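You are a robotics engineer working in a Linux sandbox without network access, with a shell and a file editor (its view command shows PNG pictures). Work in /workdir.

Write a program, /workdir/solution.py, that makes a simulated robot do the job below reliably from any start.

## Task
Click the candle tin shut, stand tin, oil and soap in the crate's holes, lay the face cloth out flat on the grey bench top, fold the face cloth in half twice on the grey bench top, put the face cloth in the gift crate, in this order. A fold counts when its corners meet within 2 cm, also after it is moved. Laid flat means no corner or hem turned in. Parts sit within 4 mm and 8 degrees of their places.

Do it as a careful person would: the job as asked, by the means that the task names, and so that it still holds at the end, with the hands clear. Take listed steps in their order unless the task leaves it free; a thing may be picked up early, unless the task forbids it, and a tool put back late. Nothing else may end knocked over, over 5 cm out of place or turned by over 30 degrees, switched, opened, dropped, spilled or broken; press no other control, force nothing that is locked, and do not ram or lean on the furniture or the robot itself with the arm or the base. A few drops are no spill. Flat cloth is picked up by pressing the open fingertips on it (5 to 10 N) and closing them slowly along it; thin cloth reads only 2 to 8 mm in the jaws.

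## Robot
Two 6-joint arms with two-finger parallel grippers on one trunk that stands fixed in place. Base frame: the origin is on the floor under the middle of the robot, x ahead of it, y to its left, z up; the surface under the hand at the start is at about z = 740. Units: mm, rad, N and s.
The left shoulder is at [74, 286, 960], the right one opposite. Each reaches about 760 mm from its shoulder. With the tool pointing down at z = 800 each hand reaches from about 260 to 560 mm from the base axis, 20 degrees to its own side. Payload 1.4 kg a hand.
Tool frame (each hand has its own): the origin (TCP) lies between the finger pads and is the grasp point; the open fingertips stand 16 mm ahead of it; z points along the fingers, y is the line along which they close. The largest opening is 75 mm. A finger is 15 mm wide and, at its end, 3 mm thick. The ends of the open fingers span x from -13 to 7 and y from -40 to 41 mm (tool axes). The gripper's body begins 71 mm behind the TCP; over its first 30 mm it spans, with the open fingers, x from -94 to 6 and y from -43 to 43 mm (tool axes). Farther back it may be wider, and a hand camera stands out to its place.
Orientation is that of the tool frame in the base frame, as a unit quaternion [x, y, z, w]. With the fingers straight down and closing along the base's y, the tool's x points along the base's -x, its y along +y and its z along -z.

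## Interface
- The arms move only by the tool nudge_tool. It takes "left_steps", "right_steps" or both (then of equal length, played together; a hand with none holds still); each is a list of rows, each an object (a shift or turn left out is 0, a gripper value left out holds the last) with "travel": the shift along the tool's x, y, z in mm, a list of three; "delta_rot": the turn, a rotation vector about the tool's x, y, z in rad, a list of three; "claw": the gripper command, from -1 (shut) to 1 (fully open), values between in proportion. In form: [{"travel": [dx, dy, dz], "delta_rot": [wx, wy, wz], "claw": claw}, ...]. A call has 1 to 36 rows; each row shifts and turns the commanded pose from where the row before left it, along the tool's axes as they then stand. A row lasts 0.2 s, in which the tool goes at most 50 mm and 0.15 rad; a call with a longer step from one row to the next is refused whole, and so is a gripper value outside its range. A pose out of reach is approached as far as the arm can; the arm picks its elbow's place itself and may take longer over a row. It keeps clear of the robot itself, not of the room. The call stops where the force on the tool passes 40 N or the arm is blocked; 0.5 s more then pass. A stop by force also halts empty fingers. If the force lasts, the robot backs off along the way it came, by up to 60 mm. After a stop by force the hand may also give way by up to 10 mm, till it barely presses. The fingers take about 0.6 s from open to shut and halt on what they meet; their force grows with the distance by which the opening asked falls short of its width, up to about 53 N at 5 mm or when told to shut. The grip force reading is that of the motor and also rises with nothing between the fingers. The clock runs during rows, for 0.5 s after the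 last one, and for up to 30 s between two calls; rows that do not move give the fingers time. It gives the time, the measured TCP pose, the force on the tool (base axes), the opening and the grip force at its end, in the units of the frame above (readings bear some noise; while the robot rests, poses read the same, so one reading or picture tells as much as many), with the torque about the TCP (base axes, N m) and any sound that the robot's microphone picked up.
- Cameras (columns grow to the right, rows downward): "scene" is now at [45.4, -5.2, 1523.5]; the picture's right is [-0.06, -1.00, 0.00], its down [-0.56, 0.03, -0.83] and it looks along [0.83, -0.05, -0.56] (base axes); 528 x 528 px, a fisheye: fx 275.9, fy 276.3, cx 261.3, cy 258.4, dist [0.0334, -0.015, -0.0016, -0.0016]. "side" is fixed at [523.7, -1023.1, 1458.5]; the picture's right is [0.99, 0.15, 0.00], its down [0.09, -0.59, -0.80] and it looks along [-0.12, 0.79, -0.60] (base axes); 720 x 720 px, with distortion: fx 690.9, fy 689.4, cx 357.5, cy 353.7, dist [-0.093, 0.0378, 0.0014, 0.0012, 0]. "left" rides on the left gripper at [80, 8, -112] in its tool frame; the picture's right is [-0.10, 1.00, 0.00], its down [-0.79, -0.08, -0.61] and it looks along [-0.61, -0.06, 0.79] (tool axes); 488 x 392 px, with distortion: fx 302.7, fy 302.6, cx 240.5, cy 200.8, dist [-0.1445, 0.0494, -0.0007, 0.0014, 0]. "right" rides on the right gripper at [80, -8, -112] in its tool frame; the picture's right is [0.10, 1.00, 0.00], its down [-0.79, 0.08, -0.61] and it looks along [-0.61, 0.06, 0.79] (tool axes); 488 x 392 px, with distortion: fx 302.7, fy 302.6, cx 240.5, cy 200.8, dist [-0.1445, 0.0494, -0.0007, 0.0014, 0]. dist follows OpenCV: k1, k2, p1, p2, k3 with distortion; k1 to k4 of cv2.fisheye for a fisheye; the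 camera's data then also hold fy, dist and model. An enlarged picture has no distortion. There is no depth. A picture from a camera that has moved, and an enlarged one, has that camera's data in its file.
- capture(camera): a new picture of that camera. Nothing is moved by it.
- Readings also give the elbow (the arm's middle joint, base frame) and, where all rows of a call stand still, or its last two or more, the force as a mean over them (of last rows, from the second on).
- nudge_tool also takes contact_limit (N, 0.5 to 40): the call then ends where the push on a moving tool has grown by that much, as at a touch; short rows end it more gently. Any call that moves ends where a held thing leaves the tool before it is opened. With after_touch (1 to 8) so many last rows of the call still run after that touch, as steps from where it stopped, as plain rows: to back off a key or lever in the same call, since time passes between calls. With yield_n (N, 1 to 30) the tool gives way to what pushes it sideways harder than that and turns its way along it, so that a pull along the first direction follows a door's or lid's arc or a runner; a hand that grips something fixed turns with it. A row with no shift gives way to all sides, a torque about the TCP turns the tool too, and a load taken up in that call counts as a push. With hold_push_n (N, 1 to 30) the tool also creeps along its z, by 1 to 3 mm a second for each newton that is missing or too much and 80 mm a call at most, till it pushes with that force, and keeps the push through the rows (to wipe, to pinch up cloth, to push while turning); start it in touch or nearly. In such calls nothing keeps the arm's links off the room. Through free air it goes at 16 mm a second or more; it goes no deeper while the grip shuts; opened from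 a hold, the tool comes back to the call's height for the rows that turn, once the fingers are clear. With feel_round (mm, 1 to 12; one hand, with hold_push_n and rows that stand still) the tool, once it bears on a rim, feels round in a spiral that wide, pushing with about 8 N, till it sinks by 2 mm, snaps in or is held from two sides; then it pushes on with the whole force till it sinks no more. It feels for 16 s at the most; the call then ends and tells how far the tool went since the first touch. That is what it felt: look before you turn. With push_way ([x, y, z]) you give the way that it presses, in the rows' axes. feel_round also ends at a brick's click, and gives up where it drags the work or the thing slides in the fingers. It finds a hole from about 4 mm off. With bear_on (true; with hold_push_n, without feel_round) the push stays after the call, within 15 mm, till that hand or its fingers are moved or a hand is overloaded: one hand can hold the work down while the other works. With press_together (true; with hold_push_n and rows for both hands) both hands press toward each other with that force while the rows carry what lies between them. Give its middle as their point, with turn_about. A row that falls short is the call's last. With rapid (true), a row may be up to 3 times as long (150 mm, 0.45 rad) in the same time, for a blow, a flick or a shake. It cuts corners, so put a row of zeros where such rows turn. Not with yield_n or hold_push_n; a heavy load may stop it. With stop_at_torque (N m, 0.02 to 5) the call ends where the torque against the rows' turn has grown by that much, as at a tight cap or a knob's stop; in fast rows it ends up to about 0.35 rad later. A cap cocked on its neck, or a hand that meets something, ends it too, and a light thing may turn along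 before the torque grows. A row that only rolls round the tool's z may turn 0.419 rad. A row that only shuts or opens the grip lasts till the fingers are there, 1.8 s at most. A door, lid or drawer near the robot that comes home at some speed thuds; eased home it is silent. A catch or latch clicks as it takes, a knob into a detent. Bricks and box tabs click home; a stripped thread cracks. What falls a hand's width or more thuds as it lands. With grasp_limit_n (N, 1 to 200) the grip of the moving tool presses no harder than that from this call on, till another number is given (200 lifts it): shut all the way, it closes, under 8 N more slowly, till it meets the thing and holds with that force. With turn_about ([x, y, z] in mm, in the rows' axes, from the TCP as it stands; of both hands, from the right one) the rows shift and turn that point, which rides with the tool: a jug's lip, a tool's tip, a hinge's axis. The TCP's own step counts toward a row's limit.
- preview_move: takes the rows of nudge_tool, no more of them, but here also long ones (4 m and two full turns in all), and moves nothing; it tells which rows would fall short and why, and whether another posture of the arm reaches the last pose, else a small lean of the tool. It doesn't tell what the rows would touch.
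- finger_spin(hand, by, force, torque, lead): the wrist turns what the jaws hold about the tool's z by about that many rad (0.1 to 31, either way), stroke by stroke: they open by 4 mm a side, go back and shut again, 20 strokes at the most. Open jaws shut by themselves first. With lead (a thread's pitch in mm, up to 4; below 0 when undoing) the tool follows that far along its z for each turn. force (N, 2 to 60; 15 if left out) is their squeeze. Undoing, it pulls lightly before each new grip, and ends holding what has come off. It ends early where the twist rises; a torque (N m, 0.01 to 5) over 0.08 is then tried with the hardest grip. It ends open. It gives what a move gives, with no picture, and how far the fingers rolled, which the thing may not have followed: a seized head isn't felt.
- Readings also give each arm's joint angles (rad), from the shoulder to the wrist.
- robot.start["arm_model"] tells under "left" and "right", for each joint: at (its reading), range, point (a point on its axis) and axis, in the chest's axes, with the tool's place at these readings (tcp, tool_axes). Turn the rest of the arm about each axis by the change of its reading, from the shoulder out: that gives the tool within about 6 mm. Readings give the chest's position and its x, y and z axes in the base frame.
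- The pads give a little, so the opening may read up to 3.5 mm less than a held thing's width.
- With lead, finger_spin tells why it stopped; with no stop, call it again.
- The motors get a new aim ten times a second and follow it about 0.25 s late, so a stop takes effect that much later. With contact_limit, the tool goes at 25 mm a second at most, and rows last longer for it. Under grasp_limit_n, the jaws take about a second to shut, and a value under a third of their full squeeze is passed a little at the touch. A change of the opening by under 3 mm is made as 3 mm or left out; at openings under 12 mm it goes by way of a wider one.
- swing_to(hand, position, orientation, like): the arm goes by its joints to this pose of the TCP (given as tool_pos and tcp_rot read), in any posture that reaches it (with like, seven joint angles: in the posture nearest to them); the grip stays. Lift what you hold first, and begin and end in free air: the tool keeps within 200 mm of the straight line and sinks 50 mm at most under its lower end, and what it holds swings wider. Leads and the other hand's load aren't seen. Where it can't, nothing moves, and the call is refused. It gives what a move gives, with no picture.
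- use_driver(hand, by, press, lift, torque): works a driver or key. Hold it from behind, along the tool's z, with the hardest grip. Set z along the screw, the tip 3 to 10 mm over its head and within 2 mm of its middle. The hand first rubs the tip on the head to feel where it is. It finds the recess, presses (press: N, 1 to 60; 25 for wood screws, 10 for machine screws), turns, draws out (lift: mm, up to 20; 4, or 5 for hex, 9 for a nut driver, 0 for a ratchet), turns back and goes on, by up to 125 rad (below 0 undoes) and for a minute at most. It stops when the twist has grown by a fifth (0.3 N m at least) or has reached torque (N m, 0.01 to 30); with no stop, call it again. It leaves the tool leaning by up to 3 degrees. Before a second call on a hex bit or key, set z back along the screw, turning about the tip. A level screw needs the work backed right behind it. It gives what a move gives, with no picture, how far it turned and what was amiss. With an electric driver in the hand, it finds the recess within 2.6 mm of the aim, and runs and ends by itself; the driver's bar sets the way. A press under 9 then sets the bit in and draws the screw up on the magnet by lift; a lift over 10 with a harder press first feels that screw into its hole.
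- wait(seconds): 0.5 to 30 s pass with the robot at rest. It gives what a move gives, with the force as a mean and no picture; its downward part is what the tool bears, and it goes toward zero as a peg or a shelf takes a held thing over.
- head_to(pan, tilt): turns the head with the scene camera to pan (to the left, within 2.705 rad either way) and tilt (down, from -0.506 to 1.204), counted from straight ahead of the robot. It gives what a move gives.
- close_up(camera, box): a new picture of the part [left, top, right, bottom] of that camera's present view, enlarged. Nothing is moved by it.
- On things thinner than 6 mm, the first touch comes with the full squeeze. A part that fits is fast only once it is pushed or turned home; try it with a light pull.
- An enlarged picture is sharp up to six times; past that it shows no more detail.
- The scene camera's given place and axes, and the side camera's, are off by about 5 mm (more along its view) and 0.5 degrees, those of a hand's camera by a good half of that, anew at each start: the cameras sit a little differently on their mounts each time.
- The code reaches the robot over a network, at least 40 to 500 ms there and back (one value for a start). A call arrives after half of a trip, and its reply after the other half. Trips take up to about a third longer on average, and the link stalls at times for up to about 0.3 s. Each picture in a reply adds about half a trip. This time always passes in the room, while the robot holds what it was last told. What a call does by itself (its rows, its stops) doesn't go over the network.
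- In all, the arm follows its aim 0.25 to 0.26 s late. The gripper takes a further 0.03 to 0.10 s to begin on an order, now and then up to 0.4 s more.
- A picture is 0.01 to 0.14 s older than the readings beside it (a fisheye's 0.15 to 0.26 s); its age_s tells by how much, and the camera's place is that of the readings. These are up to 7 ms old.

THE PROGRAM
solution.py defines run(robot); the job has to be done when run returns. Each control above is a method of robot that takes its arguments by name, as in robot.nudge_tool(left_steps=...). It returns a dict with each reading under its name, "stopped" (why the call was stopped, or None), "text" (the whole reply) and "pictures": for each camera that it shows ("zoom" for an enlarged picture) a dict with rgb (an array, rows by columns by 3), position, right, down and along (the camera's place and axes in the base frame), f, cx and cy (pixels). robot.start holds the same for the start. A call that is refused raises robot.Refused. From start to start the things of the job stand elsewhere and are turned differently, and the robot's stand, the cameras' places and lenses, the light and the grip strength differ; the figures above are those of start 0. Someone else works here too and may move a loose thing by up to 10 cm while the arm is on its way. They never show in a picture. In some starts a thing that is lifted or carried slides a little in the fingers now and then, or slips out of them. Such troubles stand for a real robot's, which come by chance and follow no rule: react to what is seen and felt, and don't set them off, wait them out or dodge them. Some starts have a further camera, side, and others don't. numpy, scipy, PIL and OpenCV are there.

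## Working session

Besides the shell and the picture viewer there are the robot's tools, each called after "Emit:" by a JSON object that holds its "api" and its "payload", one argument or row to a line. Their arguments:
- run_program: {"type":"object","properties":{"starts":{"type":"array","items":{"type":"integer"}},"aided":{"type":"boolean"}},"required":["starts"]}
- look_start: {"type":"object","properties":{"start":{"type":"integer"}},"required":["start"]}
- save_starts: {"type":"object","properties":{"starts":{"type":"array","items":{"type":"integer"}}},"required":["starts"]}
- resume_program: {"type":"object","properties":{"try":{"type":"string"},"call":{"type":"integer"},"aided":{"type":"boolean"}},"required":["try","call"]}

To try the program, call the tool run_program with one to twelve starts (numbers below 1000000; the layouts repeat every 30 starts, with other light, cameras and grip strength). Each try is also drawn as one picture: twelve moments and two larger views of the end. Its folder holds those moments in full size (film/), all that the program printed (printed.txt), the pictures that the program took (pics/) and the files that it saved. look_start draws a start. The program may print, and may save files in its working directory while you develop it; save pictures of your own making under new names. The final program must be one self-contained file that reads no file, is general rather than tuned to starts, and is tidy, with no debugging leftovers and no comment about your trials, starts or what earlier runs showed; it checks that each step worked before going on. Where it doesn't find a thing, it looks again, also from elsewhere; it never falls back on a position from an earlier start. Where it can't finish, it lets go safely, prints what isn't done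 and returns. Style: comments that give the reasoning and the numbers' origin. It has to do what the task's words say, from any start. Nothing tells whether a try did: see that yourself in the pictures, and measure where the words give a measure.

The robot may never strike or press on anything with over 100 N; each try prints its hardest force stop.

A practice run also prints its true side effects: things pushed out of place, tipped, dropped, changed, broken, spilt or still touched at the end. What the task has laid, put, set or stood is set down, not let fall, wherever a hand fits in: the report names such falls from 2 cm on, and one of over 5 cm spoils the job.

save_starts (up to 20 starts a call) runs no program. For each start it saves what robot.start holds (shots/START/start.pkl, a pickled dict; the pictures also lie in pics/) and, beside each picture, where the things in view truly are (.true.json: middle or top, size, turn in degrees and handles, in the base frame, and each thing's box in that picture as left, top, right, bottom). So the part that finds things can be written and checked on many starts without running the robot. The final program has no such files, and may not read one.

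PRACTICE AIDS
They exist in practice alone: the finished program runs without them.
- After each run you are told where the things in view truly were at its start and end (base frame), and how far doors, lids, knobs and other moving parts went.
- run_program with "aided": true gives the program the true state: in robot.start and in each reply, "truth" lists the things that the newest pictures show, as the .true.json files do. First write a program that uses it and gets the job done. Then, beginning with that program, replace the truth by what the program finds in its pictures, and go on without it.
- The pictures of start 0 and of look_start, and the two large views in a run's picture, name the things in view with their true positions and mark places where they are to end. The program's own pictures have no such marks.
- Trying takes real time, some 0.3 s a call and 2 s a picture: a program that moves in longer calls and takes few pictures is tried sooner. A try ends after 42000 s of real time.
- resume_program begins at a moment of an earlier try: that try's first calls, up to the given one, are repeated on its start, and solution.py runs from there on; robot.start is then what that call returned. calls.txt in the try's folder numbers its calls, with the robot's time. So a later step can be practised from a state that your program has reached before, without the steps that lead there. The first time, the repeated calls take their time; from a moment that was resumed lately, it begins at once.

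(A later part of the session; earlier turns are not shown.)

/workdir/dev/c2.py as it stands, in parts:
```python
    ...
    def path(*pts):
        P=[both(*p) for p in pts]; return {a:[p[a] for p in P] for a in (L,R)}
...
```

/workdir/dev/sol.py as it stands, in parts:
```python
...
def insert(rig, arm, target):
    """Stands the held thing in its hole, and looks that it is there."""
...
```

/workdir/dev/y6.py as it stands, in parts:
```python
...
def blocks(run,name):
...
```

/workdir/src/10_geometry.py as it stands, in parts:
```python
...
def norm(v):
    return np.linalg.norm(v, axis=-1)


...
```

```bash
cd /workdir && for s in 38 39 49 57 42 48 31 65 41 45 46 53; do echo "== $s"; grep -E "trouble|CHECKPOINT|FILLED|TIMEOUT|Error|SPREAD|CHANCE|RES L|stop:" runs/035_start$s/log.txt | sed -E 's/\[\[.*\]\] (RES)/\1/' | cut -c1-150 | awk '{k=$2 $3 $4 $5; if(k==p){n++}else{if(n>0)print "   (x" n+1 ")"; print; n=0}; p=k}' | grep -vE "T (f1|f2|st) (before|down|pinched|hung|laid|opened)" ; done 2>&1 | head -400
```

```text
== 38
  60.3 CHECKPOINT cal call 42
 299.5 CHECKPOINT filled call 180
 299.5 FILLED 1059.28
 558.9 CHECKPOINT flat0 call 253
 591.8   T f1 after [36.2, 36.0] RES L [8, -14, 9] R [-2, 0, 7]
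 591.8 CHECKPOINT half0 call 265
 620.5   T f2 after [44.1] RES [[0, -2], [-5, 3], [-13, -3]] SPREAD 14
 626.8 CHANCE 0.95 [[8, 2], [11, -6], [7, -4], [0, 0]] env [14, 4]
 633.9 CHECKPOINT quarter0 call 279
 677.0   T st after [74.8] RES [[17, 0], [18, 3], [5, 3]] SPREAD 18
 684.1 CHANCE 0.97 [[6, -1], [8, -6], [6, -5], [0, 0]] env [11, 1]
 734.1   T st after [74.8] RES [[23, 10], [28, 12], [12, 15]] SPREAD 30
 741.2 CHANCE 0.95 [[6, -3], [8, -6], [6, -5], [0, 0]] env [12, 1]
1009.7 CHECKPOINT flat1 call 392
1037.7    stop: stopped in row 3 (left hand): the arm was blocked; the commanded pose is now the measured  [] 109.21115777272357
1037.7   T f1 after [35.7, 36.0] RES L [4, -8, 10] R [-1, -4, 12]
1037.7 trouble an arm was stopped on its way
1131.8 CHECKPOINT flat2 call 434
1157.3    stop: stopped in row 13 (left hand): the arm was blocked; the commanded pose is now the measured [] 99.7713729686146
1162.8   T f1 after [35.7, 36.0] RES L [6, -14, 10] R [-1, -3, 10]
1162.8 CHECKPOINT half2 call 446
1195.6   T f2 after [43.8] RES [[4, -3], [-7, 6], [-8, 2]] SPREAD 14
1201.8 CHANCE 0.97 [[3, -1], [6, -5], [7, 4], [0, 0]] env [11, 6]
1208.7 CHECKPOINT quarter2 call 460
1252.8   T st after [75.1] RES [[6, 1], [-4, 29], [-16, 36]] SPREAD 42
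1260.0 CHANCE 0.98 [[3, -3], [6, -5], [6, -1], [0, 0]] env [11, 1]
== 39
  52.5 CHECKPOINT cal call 42
  53.7 trouble no hand can move the open tin
 276.9 CHECKPOINT filled call 168
 276.9 FILLED 1221.02
 491.0 CHECKPOINT flat0 call 230
 517.5   T f1 after [35.5, 36.0] RES L [7, -14, 17] R [-10, -7, 13]
 517.5 CHECKPOINT half0 call 242
 544.5   T f2 after [44.3] RES [[6, -8], [10, 1], [-1, -6]] SPREAD 13
 549.5 CHANCE 0.97 [[5, 5], [8, -3], [5, 3], [0, 0]] env [12, 7]
 555.3 CHECKPOINT quarter0 call 256
 603.0   T st after [75.1] RES [[-1, -6], [4, -1], [-9, -1]] SPREAD 13
 606.8 CHANCE 0.97 [[5, 1], [8, -4], [6, 0], [0, 0]] env [13, 2]
 655.1   T st after [73.8] RES [[5, -6], [7, 1], [-7, -1]] SPREAD 14
 658.8 CHANCE 0.95 [[6, -1], [9, -5], [6, -2], [0, 0]] env [15, 2]
 698.9   T st after [75.1] RES [[5, -6], [9, -2], [-7, -1]] SPREAD 16
 702.7 CHANCE 0.94 [[7, -3], [10, -5], [7, -3], [0, 0]] env [15, 2]
 713.5 trouble the cloth would not lie flat
== 49
  53.5 CHECKPOINT cal call 42
 261.7 CHECKPOINT filled call 173
 261.7 FILLED 971.16
 262.9 trouble the crate cannot be slid to a better place
 297.4    stop:  ['left hand out of reach, approached as far as the arm can'] 515.6525517283051
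   (x4)
 303.6 trouble the cloth could not be carried on
 308.5 trouble the crate cannot be slid to a better place
 345.6    stop:  ['left hand out of reach, approached as far as the arm can'] 515.4132452479921
   (x4)
 370.8 trouble the cloth could not be carried on
 375.7 trouble the crate cannot be slid to a better place
 375.7 trouble there is no room on the bench for the cloth within both hands' reach
 410.2    stop:  ['left hand out of reach, approached as far as the arm can'] 515.3354968315878
   (x4)
 416.3 trouble the cloth could not be carried on
 421.2 trouble the crate cannot be slid to a better place
   (x2)
 518.2 trouble there is no room on the bench for the cloth within both hands' reach
 561.3    stop:  ['left hand out of reach, approached as far as the arm can'] 515.1612272274756
   (x4)
 567.4 trouble the cloth could not be carried on
 572.5 trouble the crate cannot be slid to a better place
   (x2)
 669.2    stop:  ['left hand out of reach, approached as far as the arm can'] 515.7420957114846
   (x4)
 676.5 trouble the cloth could not be carried on
 676.5 trouble there is no room on the bench for the cloth within both hands' reach
 748.2 trouble the crate cannot be slid to a better place
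   (x2)
 836.7 trouble there is no room on the bench for the cloth within both hands' reach
== 57
  56.9 CHECKPOINT cal call 42
 345.4 CHECKPOINT filled call 204
 345.4 FILLED 1214.08
 550.2 CHECKPOINT flat0 call 269
 576.7   T f1 after [36.5, 35.8] RES L [1, -8, 10] R [-1, -4, 17]
 576.7 CHECKPOINT half0 call 281
 602.9   T f2 after [43.9] RES [[5, 2], [1, 3], [-9, 4]] SPREAD 15
 608.6 CHANCE 0.92 [[3, -3], [12, -7], [10, -5], [0, 0]] env [14, 1]
 615.0 CHECKPOINT quarter0 call 295
 661.1   T st after [73.6] RES [[1, -3], [-10, 5], [-23, 10]] SPREAD 28
 667.0 CHANCE 0.40 [[4, -4], [16, -7], [13, -5], [0, 0]] env [22, 2]
 673.6 trouble no hand can carry the folded cloth to the crate
 682.4 trouble the cloth would not lie flat
== 42
  53.0 CHECKPOINT cal call 42
 150.3 trouble the tin is not seen standing in its hole
 625.4    stop: stopped in row 22 (left hand): the held thing left the tool; the commanded pose is now the [] 472.1480739352937
 634.6 trouble the cloth slipped out
 817.9    stop: stopped in row 11 (left hand): the held thing left the tool; the commanded pose is now the [] 423.0006724141713
 825.7 trouble the cloth slipped out
 944.9    stop: stopped in row 2 (left hand): the held thing left the tool; the commanded pose is now the  [] 502.96914613028173
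1546.3 TIMEOUT
== 48
  55.4 CHECKPOINT cal call 42
 263.4 CHECKPOINT filled call 164
 263.4 FILLED 972.71
 406.0 CHECKPOINT flat0 call 219
 436.1   T f1 after [36.3, 36.3] RES L [8, -11, 10] R [-8, -4, 13]
 436.1 CHECKPOINT half0 call 231
 464.7   T f2 after [44.0] RES [[4, -6], [-4, 3], [-16, -3]] SPREAD 20
 470.5 CHANCE 0.75 [[11, 3], [15, -3], [10, 4], [0, 0]] env [21, 7]
 477.0 CHECKPOINT quarter0 call 245
 518.1   T st after [73.3] RES [[25, 11], [10, 23], [-9, 23]] SPREAD 37
 525.1 CHANCE 0.01 [[12, -1], [24, -4], [11, 0], [0, 0]] env [31, 2]
 696.7 CHECKPOINT flat1 call 315
 726.4   T f1 after [35.9, 35.9] RES L [5, -9, 10] R [3, -6, 7]
 726.4 CHECKPOINT half1 call 327
 754.5   T f2 after [43.7] RES [[6, 3], [-5, 7], [-17, 3]] SPREAD 23
 760.2 CHANCE 0.59 [[15, -1], [16, 1], [11, -4], [0, 0]] env [23, 4]
 766.6 CHECKPOINT quarter1 call 341
 808.5   T st after [74.7] RES [[18, 24], [30, 33], [15, 33]] SPREAD 45
 815.4 CHANCE 0.96 [[11, -3], [11, -2], [9, -5], [0, 0]] env [13, 1]
 829.5 trouble the cloth would not lie flat
== 31
  47.2 CHECKPOINT cal call 42
  53.3 trouble the lid is not where it was
 231.6 CHECKPOINT filled call 173
 231.6 FILLED 962.65
 290.8    stop: stopped in row 3 (right hand): the force on the tool passed its limit at 45 N (the reading [] 23.851357489598655
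   (x3)
 294.7    stop:  ['right hand out of reach, approached as far as the arm can'] 90.35192320561424
   (x2)
 297.9 trouble the cloth could not be carried on
 303.7    stop: stopped in row 23 (right hand): the arm was blocked; the commanded pose is now the measure [] 569.109831107892
 303.7 trouble an arm was stopped on its way
 304.5    stop:  ['right hand out of reach, approached as far as the arm can'] 568.8427912605748
 304.5 trouble an arm was stopped on its way
 305.3    stop:  ['right hand out of reach, approached as far as the arm can'] 568.9409729337036
 305.3 trouble an arm was stopped on its way
 306.1    stop:  ['right hand out of reach, approached as far as the arm can'] 568.3360449998013
 306.1 trouble an arm was stopped on its way
 306.9    stop:  ['right hand out of reach, approached as far as the arm can'] 568.2177008753339
 306.9 trouble an arm was stopped on its way
 307.7    stop:  ['right hand out of reach, approached as far as the arm can'] 568.2177008753339
 307.7 trouble an arm was stopped on its way
 309.9    stop:  ['right hand out of reach, approached as far as the arm can'] 567.9738179975882
 309.9 trouble an arm was stopped on its way
 310.7    stop:  ['right hand out of reach, approached as far as the arm can'] 568.0157586820266
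 310.7 trouble an arm was stopped on its way
 311.5    stop:  ['right hand out of reach, approached as far as the arm can'] 568.0157586820266
 311.5 trouble an arm was stopped on its way
 312.3    stop:  ['right hand out of reach, approached as far as the arm can'] 567.6515174734901
 312.3 trouble an arm was stopped on its way
 313.1    stop:  ['right hand out of reach, approached as far as the arm can'] 567.6515174734901
 313.1 trouble an arm was stopped on its way
 313.9    stop:  ['right hand out of reach, approached as far as the arm can'] 568.4253448578752
 313.9 trouble an arm was stopped on its way
 316.5    stop:  ['right hand out of reach, approached as far as the arm can'] 568.3438129028341
 316.5 trouble an arm was stopped on its way
 317.3    stop:  ['right hand out of reach, approached as far as the arm can'] 567.6512362574331
 317.3 trouble an arm was stopped on its way
 318.1    stop:  ['right hand out of reach, approached as far as the arm can'] 567.6512362574331
 318.1 trouble an arm was stopped on its way
 318.9    stop:  ['right hand out of reach, approached as far as the arm can'] 567.6512362574331
 318.9 trouble an arm was stopped on its way
 319.7    stop:  ['right hand out of reach, approached as far as the arm can'] 568.379741478452
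 319.7 trouble an arm was stopped on its way
 320.5    stop:  ['right hand out of reach, approached as far as the arm can'] 567.8578022929618
 320.5 trouble an arm was stopped on its way
 322.5    stop:  ['right hand out of reach, approached as far as the arm can'] 567.9749055123912
 322.5 trouble an arm was stopped on its way
 323.3    stop:  ['right hand out of reach, approached as far as the arm can'] 567.9749055123912
 323.3 trouble an arm was stopped on its way
 324.1    stop:  ['right hand out of reach, approached as far as the arm can'] 567.9749055123912
 324.1 trouble an arm was stopped on its way
 324.9    stop:  ['right hand out of reach, approached as far as the arm can'] 567.8772309308263
 324.9 trouble an arm was stopped on its way
 325.7    stop:  ['right hand out of reach, approached as far as the arm can'] 567.8772309308263
 325.7 trouble an arm was stopped on its way
 326.5    stop:  ['right hand out of reach, approached as far as the arm can'] 567.8772309308263
 326.5 trouble an arm was stopped on its way
 327.3    stop:  ['right hand out of reach, approached as far as the arm can'] 567.572066628639
 327.3 trouble an arm was stopped on its way
 328.1    stop:  ['right hand out of reach, approached as far as the arm can'] 567.6125711185906
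 328.1 trouble an arm was stopped on its way
== 65
  55.8 CHECKPOINT cal call 42
  64.9    stop:  ['right hand out of reach, approached as far as the arm can'] 507.75726725926916
   (x2)
  66.8 trouble the fingers met something on their way to the lid
  75.2    stop:  ['right hand out of reach, approached as far as the arm can'] 505.1091571145979
   (x2)
  77.1 trouble the fingers met something on their way to the lid
 130.7    stop:  ['right hand out of reach, approached as far as the arm can'] 506.92566053920734
   (x2)
 132.6 trouble the fingers met something on their way to the lid
 141.2    stop:  ['right hand out of reach, approached as far as the arm can'] 506.6660658179884
   (x2)
 143.1 trouble the fingers met something on their way to the lid
 172.2    stop: stopped in row 8 (left hand): the held thing left the tool; the commanded pose is now the  [] 369.86912519900665
 179.2 trouble the cloth slipped out
 189.9    stop:  ['right hand out of reach, approached as far as the arm can'] 505.0166386767163
   (x2)
 191.8 trouble the fingers met something on their way to the lid
 200.3    stop:  ['right hand out of reach, approached as far as the arm can'] 506.05046299486673
   (x2)
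 202.2 trouble the fingers met something on their way to the lid
 251.0    stop:  ['right hand out of reach, approached as far as the arm can'] 509.621427904765
   (x2)
 252.9 trouble the fingers met something on their way to the lid
 261.7    stop:  ['right hand out of reach, approached as far as the arm can'] 505.5696926558626
   (x2)
 263.6 trouble the fingers met something on their way to the lid
 320.9    stop:  ['right hand out of reach, approached as far as the arm can'] 505.62544986011324
   (x2)
 322.8 trouble the fingers met something on their way to the lid
 331.9    stop:  ['right hand out of reach, approached as far as the arm can'] 508.16718018635686
   (x2)
 333.8 trouble the fingers met something on their way to the lid
 391.2    stop:  ['right hand out of reach, approached as far as the arm can'] 508.39881915824435
   (x2)
 393.2 trouble the fingers met something on their way to the lid
 401.5    stop:  ['right hand out of reach, approached as far as the arm can'] 508.30238949284376
   (x2)
 403.4 trouble the fingers met something on their way to the lid
 454.6    stop:  ['right hand out of reach, approached as far as the arm can'] 508.5627389708344
   (x2)
 456.6 trouble the fingers met something on their way to the lid
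 465.2    stop:  ['right hand out of reach, approached as far as the arm can'] 503.64322747504104
   (x2)
 467.1 trouble the fingers met something on their way to the lid
 520.2    stop:  ['right hand out of reach, approached as far as the arm can'] 505.60825015691546
   (x2)
 522.1 trouble the fingers met something on their way to the lid
 530.4    stop:  ['right hand out of reach, approached as far as the arm can'] 507.1756868146758
   (x2)
 532.3 trouble the fingers met something on their way to the lid
 590.8    stop:  ['right hand out of reach, approached as far as the arm can'] 509.8047005348135
   (x2)
 592.7 trouble the fingers met something on their way to the lid
 601.4    stop:  ['right hand out of reach, approached as far as the arm can'] 506.2567422444397
   (x2)
 603.3 trouble the fingers met something on their way to the lid
 633.1    stop: stopped in row 14 (left hand): the held thing left the tool; the commanded pose is now the [] 314.5554502115435
 640.9 trouble the cloth slipped out
 651.7    stop:  ['right hand out of reach, approached as far as the arm can'] 511.16226779433134
   (x2)
 653.6 trouble the fingers met something on their way to the lid
 662.5    stop:  ['right hand out of reach, approached as far as the arm can'] 507.27519361088775
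   (x2)
 664.4 trouble the fingers met something on their way to the lid
 703.4 trouble the things are not all in their holes
 710.4 CHECKPOINT filled call 367
 710.4 FILLED 3526.74
 742.4    stop: stopped in row 17 (left hand): the held thing left the tool; the commanded pose is now the [] 350.0427825343746
 751.4 trouble the cloth slipped out
 834.2    stop: stopped in row 2 (left hand): the held thing left the tool; the commanded pose is now the  [] 287.38860270035286
 939.6 CHECKPOINT flat0 call 438
 961.8   T f1 after [35.6, 36.5] RES L [8, -15, 13] R [-1, -8, 9]
 961.8 CHECKPOINT half0 call 450
 994.2   T f2 after [44.3] RES [[9, -3], [6, 7], [7, 1]] SPREAD 10
 999.7 CHANCE 0.97 [[2, -2], [0, -4], [1, 6], [0, 0]] env [3, 8]
1006.0 CHECKPOINT quarter0 call 464
1049.0   T st after [74.8] RES [[5, -14], [5, -3], [0, -5]] SPREAD 15
1055.6 CHANCE 0.95 [[1, -3], [-1, -4], [1, 2], [0, 0]] env [7, 5]
1097.5   T st after [73.2] RES [[12, -19], [6, 0], [0, 1]] SPREAD 23
1104.2 CHANCE 0.95 [[3, -4], [1, -5], [2, -1], [0, 0]] env [11, 2]
1324.4 CHECKPOINT flat1 call 564
1348.0   T f1 after [36.5, 36.2] RES L [0, -14, 12] R [9, 14, 6]
1348.0 trouble the corners of the first fold do not meet
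== 41
  60.3 CHECKPOINT cal call 42
 337.1 CHECKPOINT filled call 188
 337.1 FILLED 1447.36
 470.1 CHECKPOINT flat0 call 229
 494.1   T f1 after [35.6, 36.5] RES L [16, -13, 5] R [-7, -6, 21]
 494.1 CHECKPOINT half0 call 241
 526.9   T f2 after [43.9] RES [[6, -3], [-9, 17], [-15, 7]] SPREAD 25
 532.6 CHANCE 0.10 [[10, -3], [17, -11], [8, 11], [0, 0]] env [21, 13]
 539.2 CHECKPOINT quarter0 call 255
 585.3   T st after [72.7] RES [[-3, 10], [-1, 21], [-13, 20]] SPREAD 24
 590.0 CHANCE 0.68 [[9, -4], [12, -11], [7, 3], [0, 0]] env [13, 3]
 632.9   T st after [73.4] RES [[4, -4], [-1, 12], [-14, 11]] SPREAD 23
 637.5 CHANCE 0.70 [[9, -4], [11, -11], [7, 1], [0, 0]] env [15, 4]
 679.7   T st after [73.3] RES [[2, -2], [2, 14], [-10, 12]] SPREAD 19
 684.5 CHANCE 0.74 [[8, -4], [9, -11], [7, 1], [0, 0]] env [13, 6]
 870.4 CHECKPOINT flat1 call 361
 898.3   T f1 after [35.8, 36.0] RES L [9, -12, 6] R [1, -9, 6]
 898.3 CHECKPOINT half1 call 373
 926.4   T f2 after [44.4] RES [[9, 2], [-3, 15], [-16, 8]] SPREAD 26
 932.0 CHANCE 0.25 [[12, -8], [20, -3], [8, 5], [0, 0]] env [24, 7]
 938.6 CHECKPOINT quarter1 call 387
 982.0   T st after [74.3] RES [[14, 5], [7, 12], [-11, 14]] SPREAD 26
 986.5 CHANCE 0.20 [[13, -8], [20, -2], [8, 7], [0, 0]] env [22, 10]
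1028.0   T st after [75.0] RES [[2, 12], [-2, 12], [-20, 11]] SPREAD 23
1032.8 CHANCE 0.38 [[13, -8], [19, -3], [8, 1], [0, 0]] env [21, 2]
1079.5   T st after [74.8] RES [[8, 6], [-3, 9], [-22, 11]] SPREAD 31
1084.1 CHANCE 0.05 [[14, -8], [23, -2], [8, 4], [0, 0]] env [27, 9]
== 45
  45.7 CHECKPOINT cal call 42
 180.8 CHECKPOINT filled call 146
 180.8 FILLED 735.91
 300.2 CHECKPOINT flat0 call 186
 320.8   T f1 after [35.7, 36.5] RES L [10, -13, 1] R [5, -7, 9]
 320.8 CHECKPOINT half0 call 198
 346.5   T f2 after [43.9] RES [[8, 5], [-3, 18], [-12, 9]] SPREAD 21
 351.0 CHANCE 0.41 [[11, -10], [17, -2], [7, 7], [0, 0]] env [20, 9]
 356.4 CHECKPOINT quarter0 call 212
 396.6   T st after [74.9] RES [[10, 13], [5, 26], [-9, 27]] SPREAD 28
 402.2 CHANCE 0.65 [[11, -10], [15, -3], [7, 1], [0, 0]] env [18, 2]
 443.3   T st after [73.7] RES [[11, 4], [8, 16], [-7, 17]] SPREAD 23
 449.0 CHANCE 0.65 [[12, -10], [15, -4], [7, -2], [0, 0]] env [19, 1]
 497.9   T st after [73.0] RES [[8, 10], [7, 19], [-8, 20]] SPREAD 21
 503.4 CHANCE 0.86 [[10, -9], [11, -5], [7, -3], [0, 0]] env [13, 2]
 626.4 CHECKPOINT flat1 call 305
 652.7   T f1 after [36.3, 35.7] RES L [7, -21, 1] R [3, -4, 5]
 652.7 CHECKPOINT half1 call 317
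 681.9   T f2 after [43.9] RES [[5, 2], [-3, 5], [0, -1]] SPREAD 8
 686.2 CHANCE 0.99 [[5, -2], [4, 4], [1, 5], [0, 0]] env [6, 6]
 691.2 CHECKPOINT quarter1 call 331
 734.6   T st after [74.3] RES [[7, -4], [-1, 1], [1, -3]] SPREAD 9
 740.2 CHANCE 0.99 [[3, -3], [2, 0], [1, 1], [0, 0]] env [6, 3]
 779.1   T st after [74.7] RES [[8, -4], [3, -1], [5, -4]] SPREAD 9
 785.3 CHANCE 0.99 [[1, -4], [0, -1], [-1, -1], [0, 0]] env [4, 3]
 822.7   T st after [74.9] RES [[12, -11], [8, -8], [5, -14]] SPREAD 16
 828.0 CHANCE 0.89 [[1, -2], [0, 1], [0, 2], [0, 0]] env [7, 11]
 915.9 CHECKPOINT flat2 call 415
 941.6   T f1 after [35.9, 35.9] RES L [14, -15, 8] R [-8, -8, 16]
 941.6 trouble the corners of the first fold do not meet
== 46
  51.5 CHECKPOINT cal call 42
 213.7 CHECKPOINT filled call 147
 213.7 FILLED 836.69
 463.8 CHECKPOINT flat0 call 222
 489.8   T f1 after [36.4, 35.9] RES L [-4, -8, 18] R [6, -3, 9]
 489.8 CHECKPOINT half0 call 235
 515.1   T f2 after [43.9] RES [[3, 6], [0, 9], [-15, 12]] SPREAD 19
 520.0 CHANCE 0.77 [[13, -8], [14, -3], [11, -7], [0, 0]] env [18, 2]
 525.7 CHECKPOINT quarter0 call 249
 564.7   T st after [74.9] RES [[10, 0], [10, 3], [-10, 16]] SPREAD 25
 569.0 CHANCE 0.64 [[13, -8], [14, -4], [11, -8], [0, 0]] env [19, 2]
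 610.7   T st after [74.9] RES [[9, -1], [4, 6], [-18, 18]] SPREAD 33
 614.2 CHANCE 0.35 [[15, -8], [16, -6], [12, -8], [0, -2]] env [23, -3]
 745.0 CHECKPOINT flat1 call 324
 766.1   T f1 after [36.1, 36.4] RES L [7, -11, 13] R [3, -3, 10]
 766.1 CHECKPOINT half1 call 336
 793.1   T f2 after [44.5] RES [[2, 5], [0, 13], [-13, 9]] SPREAD 16
 798.0 CHANCE 0.87 [[11, -9], [11, -3], [9, 1], [0, 0]] env [16, 5]
 803.6 CHECKPOINT quarter1 call 350
 842.0   T st after [74.1] RES [[6, 3], [7, 10], [-8, 13]] SPREAD 16
 846.3 CHANCE 0.83 [[10, -9], [10, -4], [9, -2], [0, 0]] env [16, 2]
 880.9   T st after [74.9] RES [[2, 3], [6, 9], [-13, 11]] SPREAD 19
 885.1 CHANCE 0.73 [[11, -9], [11, -5], [10, -3], [0, 0]] env [18, 2]
 925.9   T st after [72.8] RES [[1, 6], [6, 9], [-14, 12]] SPREAD 20
 929.7 CHANCE 0.75 [[12, -9], [11, -5], [10, -4], [0, 0]] env [17, 1]
1052.1    stop: stopped in row 2 (right hand): the held thing left the tool; the commanded pose is now the [] 361.3086411786997
1159.2 CHECKPOINT flat2 call 467
1180.8   T f1 after [35.9, 36.4] RES L [4, -9, 11] R [2, -5, 11]
1180.8 CHECKPOINT half2 call 479
1206.4   T f2 after [43.7] RES [[5, 3], [-1, 9], [-13, 7]] SPREAD 18
1211.1 CHANCE 0.88 [[10, 0], [14, -3], [10, -3], [0, 0]] env [18, 4]
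1216.7 CHECKPOINT quarter2 call 493
1259.1   T st after [74.9] RES [[6, -4], [7, 1], [-8, 4]] SPREAD 16
1263.2 CHANCE 0.88 [[10, -3], [13, -5], [10, -5], [0, 0]] env [17, 1]
1263.2 TIMEOUT
== 53
  66.6 CHECKPOINT cal call 42
 247.8 CHECKPOINT filled call 139
 247.8 FILLED 930.38
 381.0 CHECKPOINT flat0 call 181
 406.3   T f1 after [36.4, 36.0] RES L [4, -12, 12] R [6, -6, 9]
 406.3 CHECKPOINT half0 call 193
 438.6   T f2 after [43.9] RES [[6, 7], [-2, 8], [-10, 4]] SPREAD 17
 444.8 CHANCE 0.84 [[13, -6], [14, 1], [6, -2], [0, 0]] env [17, 4]
 451.7 CHECKPOINT quarter0 call 207
 497.1   T st after [74.9] RES [[16, 20], [13, 29], [-3, 31]] SPREAD 32
 504.3 CHANCE 0.84 [[12, -7], [12, -1], [6, -3], [0, 0]] env [16, 3]
 742.8 CHECKPOINT flat1 call 294
 774.5   T f1 after [36.4, 36.0] RES L [11, -13, 5] R [3, -8, 13]
 774.5 CHECKPOINT half1 call 307
 803.8   T f2 after [44.3] RES [[8, 3], [3, 9], [-7, 1]] SPREAD 15
 809.8 CHANCE 0.97 [[7, 0], [12, 4], [7, 6], [0, 0]] env [15, 9]
 816.4 CHECKPOINT quarter1 call 321
 862.7   T st after [74.2] RES [[17, 1], [16, 7], [0, 4]] SPREAD 18
 870.0 CHANCE 0.96 [[8, -2], [12, 0], [8, 1], [0, 0]] env [15, 2]
 915.2   T st after [73.8] RES [[4, 8], [8, 11], [-11, 11]] SPREAD 19
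 922.4 CHANCE 0.90 [[9, -3], [13, -2], [8, -1], [0, 0]] env [17, 2]
 964.8   T st after [74.9] RES [[51, 16], [52, 15], [31, 16]] SPREAD 54
 972.2 CHANCE 0.73 [[10, -3], [15, -3], [9, -2], [0, 0]] env [20, 3]
1092.7    stop: stopped in row 3 (left hand): the held thing left the tool; the commanded pose is now the  [] 451.231085677916
1098.0 trouble the cloth slipped out
   (x2)
1297.7 CHECKPOINT flat2 call 469
1297.7 TIMEOUT
```

```bash
cd /workdir && cat dev/y6.py | head -40; for s in 38 48 53; do echo "== $s"; grep -E "T st|VAR3|carry.*rows" runs/035_start$s/log.txt | grep -A7 VAR3 | grep -v "^--" | cut -c1-200 | grep -v -E "st down" | head -22; done
```

```text
import re,ast,glob,sys,numpy as np
np.set_printoptions(precision=0,suppress=True,linewidth=200)
def blocks(run,name):
    out=[]
    for r in sorted(glob.glob('/workdir/runs/%s_start*'%run)):
        var=None
        for l in open(r+'/log.txt'):
            if 'VAR' in l: var=l[7:].strip()
            m=re.match(r'\s*(\S+)\s+T %s (\w+) (\[.*?\]) (\[\[.*?\]\]) ?(\[\[.*?\]\])?'%name,l)
            if m:
                if m[2]=='before': out.append({'run':r.split('start')[1],'var':var,'t':m[1]})
                out[-1][m[2]]=[np.array(ast.literal_eval(x),float) if x else None for x in m.groups()[2:]]
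            if ' within ' in l and out: out[-1]['within']=float(l.split()[2])
    return out
if __name__=='__main__':
  for b in blocks(sys.argv[1],'f2'):
    if 'taut' not in b or 'after' not in b: continue
    B,T,L,A=[b[k][1][:,:2] for k in ('before','taut','laid','after')]; tips=b['laid'][2][0]; tt=b['taut'][2][0]
    print(b['run'],b['var'][-5:-1],'w',b['taut'][0],'within %.0f'%b['within'],'shove',T[0]-B[0],'later',A[0]-T[0],'L4-tips taut',T[3]-tt[:2],'after',A[3]-tips[:2],'L4-env',A[3]-A[:2].max(0),'L3-L4',B[2]-B[3],A[2]-A[3],'L2-L1',B[1]-B[0],A[1]-A[0])
== 38
 635.2 VAR3 0 0.00
 635.2 carry [('right', [90.0, 29.0])] [471.6 125.3 752. ] [-73.4   0. ] -> [ 617.2 -182.3  745. ] [-43.9   0. ] 0.32 rows 41
 635.2   T st before [48.1] [[102, 74, -8], [103, 72, -2], [97, 77, 7], [89, 71, 11]] [[488, -539, 234]]
 653.2   T st pinched [15.1] [[83, 78, -8], [82, 76, -2], [77, 83, 6], [69, 79, 10]] [[0, 13, 3]]
 664.2   T st laid [14.5] [[75, 65, 17], [93, 57, 22], [92, 60, 32], [76, 64, 40]] [[6, 2, 21]]
 669.8   T st opened [74.5] [[375, 156, -4], [390, 163, -3], [388, 165, 10], [377, 160, 19]] [[331, 54, 7]]
 677.0   T st after [74.8] [[84, 72, 3], [101, 72, 5], [102, 76, 15], [89, 76, 19]] RES [[17, 0], [18, 3], [5, 3]] SPREAD 18
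 692.1 VAR3 1 12.00
 692.1 carry [('right', [90.0, 29.0])] [ 620.3 -179.9  757. ] [-43.9   0. ] -> [ 617.4 -182.1  745. ] [-43.9   0. ] 0.30 rows 24
 692.1   T st before [74.8] [[84, 69, -9], [101, 69, -7], [101, 72, 3], [89, 72, 7]] [[-155, -597, 227]]
 710.3   T st pinched [15.7] [[84, 67, -9], [101, 66, -7], [101, 68, 6], [90, 69, 13]] [[16, 10, -2]]
 717.0   T st laid [15.1] [[42, 59, 3], [64, 64, 5], [67, 67, 14], [52, 70, 17]] [[-13, 2, 25]]
 726.9   T st opened [74.5] [[44, 61, -9], [67, 71, -7], [71, 73, 1], [54, 76, 4]] [[-15, -2, 4]]
 734.1   T st after [74.8] [[44, 65, 3], [67, 74, 5], [72, 76, 13], [56, 80, 16]] RES [[23, 10], [28, 12], [12, 15]] SPREAD 30
1210.0 VAR3 0 12.00
1210.0 carry [('right', [90.0, 40.0])] [459.  146.8 752. ] [-88.5   0. ] -> [ 617.5 -182.2  745. ] [-43.9   0. ] 0.37 rows 41
1210.0   T st before [47.8] [[98, 67, -9], [102, 64, -3], [92, 74, 1], [90, 70, 13]] [[634, -384, 235]]
1229.6   T st pinched [15.1] [[83, 70, -9], [87, 66, -3], [78, 77, 2], [75, 70, 15]] [[-2, 14, 3]]
1240.4   T st laid [14.5] [[83, 12, 13], [88, 7, 25], [91, 38, 25], [79, 44, 32]] [[-6, 1, 22]]
1245.5   T st opened [74.8] [[389, 246, -4], [393, 251, 1], [365, 265, -1], [354, 260, 9]] [[325, 151, 9]]
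1252.8   T st after [75.1] [[109, 31, 3], [115, 32, 6], [104, 60, 3], [93, 67, 14]] RES [[6, 1], [-4, 29], [-16, 36]] SPREAD 42
== 48
 478.2 VAR3 0 0.00
 478.2 carry [('right', [90.0, 29.0])] [464.  132.8 752. ] [-87.5   0. ] -> [ 668.2 -105.8  745. ] [-135.    0.] 0.69 rows 36
 478.2   T st before [48.5] [[102, 72, -9], [106, 66, 3], [99, 75, 5], [86, 69, 13]] [[613, -395, 231]]
 491.7   T st pinched [13.3] [[91, 74, -9], [94, 68, 1], [86, 77, 6], [72, 73, 16]] [[1, 9, 3]]
 500.5   T st laid [12.6] [[66, 56, 3], [90, 59, 19], [73, 73, 24], [54, 75, 27]] [[3, -3, 22]]
 510.6   T st opened [72.9] [[334, 185, -4], [357, 174, 5], [355, 194, 15], [343, 208, 21]] [[237, 208, 20]]
 518.1   T st after [73.3] [[65, 58, 3], [91, 70, 12], [75, 81, 19], [56, 82, 25]] RES [[25, 11], [10, 23], [-9, 23]] SPREAD 37
 767.9 VAR3 0 12.00
 767.9 carry [('right', [90.0, 40.0])] [457.1 137.7 752. ] [-84.9   0. ] -> [ 668.5 -105.7  745. ] [-135.1    0. ] 0.69 rows 36
 767.9   T st before [47.7] [[101, 68, -7], [108, 71, 0], [96, 74, 7], [85, 70, 10]] [[601, -416, 229]]
 782.2   T st pinched [14.4] [[88, 72, -7], [94, 76, 0], [83, 77, 7], [71, 74, 13]] [[2, 15, 5]]
 791.0   T st laid [13.3] [[40, 39, 3], [59, 56, 3], [71, 60, 8], [60, 58, 15]] [[-8, 2, 28]]
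 800.9   T st opened [74.4] [[319, 187, -4], [346, 188, -4], [360, 185, 0], [349, 192, 7]] [[253, 209, 22]]
 808.5   T st after [74.7] [[43, 43, 3], [61, 67, 3], [73, 76, 7], [58, 76, 12]] RES [[18, 24], [30, 33], [15, 33]] SPREAD 45
== 53
 453.1 VAR3 0 12.00
 453.1 carry [('right', [90.0, 14.0])] [455.  -17.3 752. ] [-82.1   0. ] -> [ 596.8 -413.8  745. ] [-68.8   0. ] 0.26 rows 44
 453.1   T st before [48.2] [[100, 67, -9], [106, 74, -3], [99, 75, 2], [90, 71, 9]] [[428, -422, 231]]
 468.5   T st pinched [15.1] [[84, 65, -9], [89, 71, -4], [82, 73, 3], [74, 70, 9]] [[-1, 7, -1]]
 480.2   T st laid [14.4] [[50, 51, 3], [68, 72, 12], [62, 81, 25], [46, 83, 27]] [[-8, 9, 23]]
 489.8   T st opened [74.5] [[465, 155, -4], [476, 179, -1], [470, 186, 13], [453, 184, 21]] [[403, 93, 5]]
 497.1   T st after [74.9] [[69, 54, 3], [85, 75, 6], [82, 83, 20], [66, 85, 26]] RES [[16, 20], [13, 29], [-3, 31]] SPREAD 32
 817.9 VAR3 0 0.00
 817.9 carry [('right', [90.0, 29.0])] [447.7  18.1 752. ] [-94.6   0. ] -> [ 596.9 -413.9  745. ] [-68.8   0. ] 0.32 rows 46
 817.9   T st before [47.9] [[98, 66, -9], [106, 69, 1], [101, 76, 7], [91, 68, 10]] [[545, -308, 227]]
 832.3   T st pinched [13.7] [[71, 72, -9], [79, 74, 1], [75, 82, 7], [64, 74, 13]] [[-5, 13, 2]]
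 844.6   T st laid [13.0] [[75, 59, 3], [92, 59, 12], [89, 66, 18], [72, 64, 23]] [[6, -4, 25]]
 855.6   T st opened [74.2] [[471, 281, -4], [487, 289, 5], [483, 294, 12], [469, 284, 15]] [[420, 183, 7]]
 862.7   T st after [74.2] [[90, 64, 3], [107, 65, 12], [106, 71, 18], [89, 69, 22]] RES [[17, 1], [16, 7], [0, 4]] SPREAD 18
 877.8 VAR3 1 12.00
 877.8 carry [('right', [90.0, 29.0])] [ 596.5 -414.7  757. ] [-68.8   0. ] -> [ 597.  -413.9  745. ] [-68.8   0. ] 0.25 rows 24
 877.8   T st before [74.2] [[89, 65, -9], [107, 66, 0], [106, 72, 6], [89, 69, 10]] [[-100, -499, 232]]
 891.0   T st pinched [16.6] [[89, 65, -9], [107, 64, 0], [106, 69, 7], [92, 66, 11]] [[18, 7, -4]]
 898.1   T st laid [16.2] [[55, 61, 3], [60, 70, 12], [64, 70, 19], [45, 70, 21]] [[-15, -1, 24]]
 908.1   T st opened [73.4] [[76, 67, -9], [80, 75, -1], [84, 78, 6], [65, 77, 10]] [[-14, 2, 2]]
 915.2   T st after [73.8] [[76, 66, 3], [81, 74, 11], [85, 77, 18], [66, 77, 22]] RES [[4, 8], [8, 11], [-11, 11]] SPREAD 19
 930.3 VAR3 2 12.00
```

```bash
cd /workdir && cat > dev/g1.py <<'E'
import sys; sys.path.insert(0,'dev')
from y6 import *
for b in blocks('035','st'):
    if 'after' not in b or 'laid' not in b: continue
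    B,P,L,A=[b[k][1] for k in ('before','pinched','laid','after')]
    rel=lambda X:(X[:,:2]-X[3,:2])
    sp=lambda X:np.linalg.norm(X[:,None,:2]-X[:,:2],axis=-1).max()
    tp,tl=b['pinched'][2][0],b['laid'][2][0]
    print(b['run'],b['var'][5:9],'w%4.1f'%b['pinched'][0][0],'S %2.0f %2.0f %2.0f %2.0f'%(sp(B),sp(P),sp(L),sp(A)),'dP',(rel(P)-rel(B))[:3].ravel(),'dA',(rel(A)-rel(B))[:3].ravel(),'L4-tip P',P[3,:2]-tp[:2],'L',L[3]-tl,'zL',L[:,2],'zA',A[:,2])
E
python3 dev/g1.py
```

```text
  File "/workdir/dev/g1.py", line 3, in <module>
    for b in blocks('035','st'):
             ~~~~~~^^^^^^^^^^^^
  File "/workdir/dev/y6.py", line 13, in blocks
    if ' within ' in l and out: out[-1]['within']=float(l.split()[2])
                                                  ~~~~~^^^^^^^^^^^^^^
ValueError: could not convert string to float: 'there'
```

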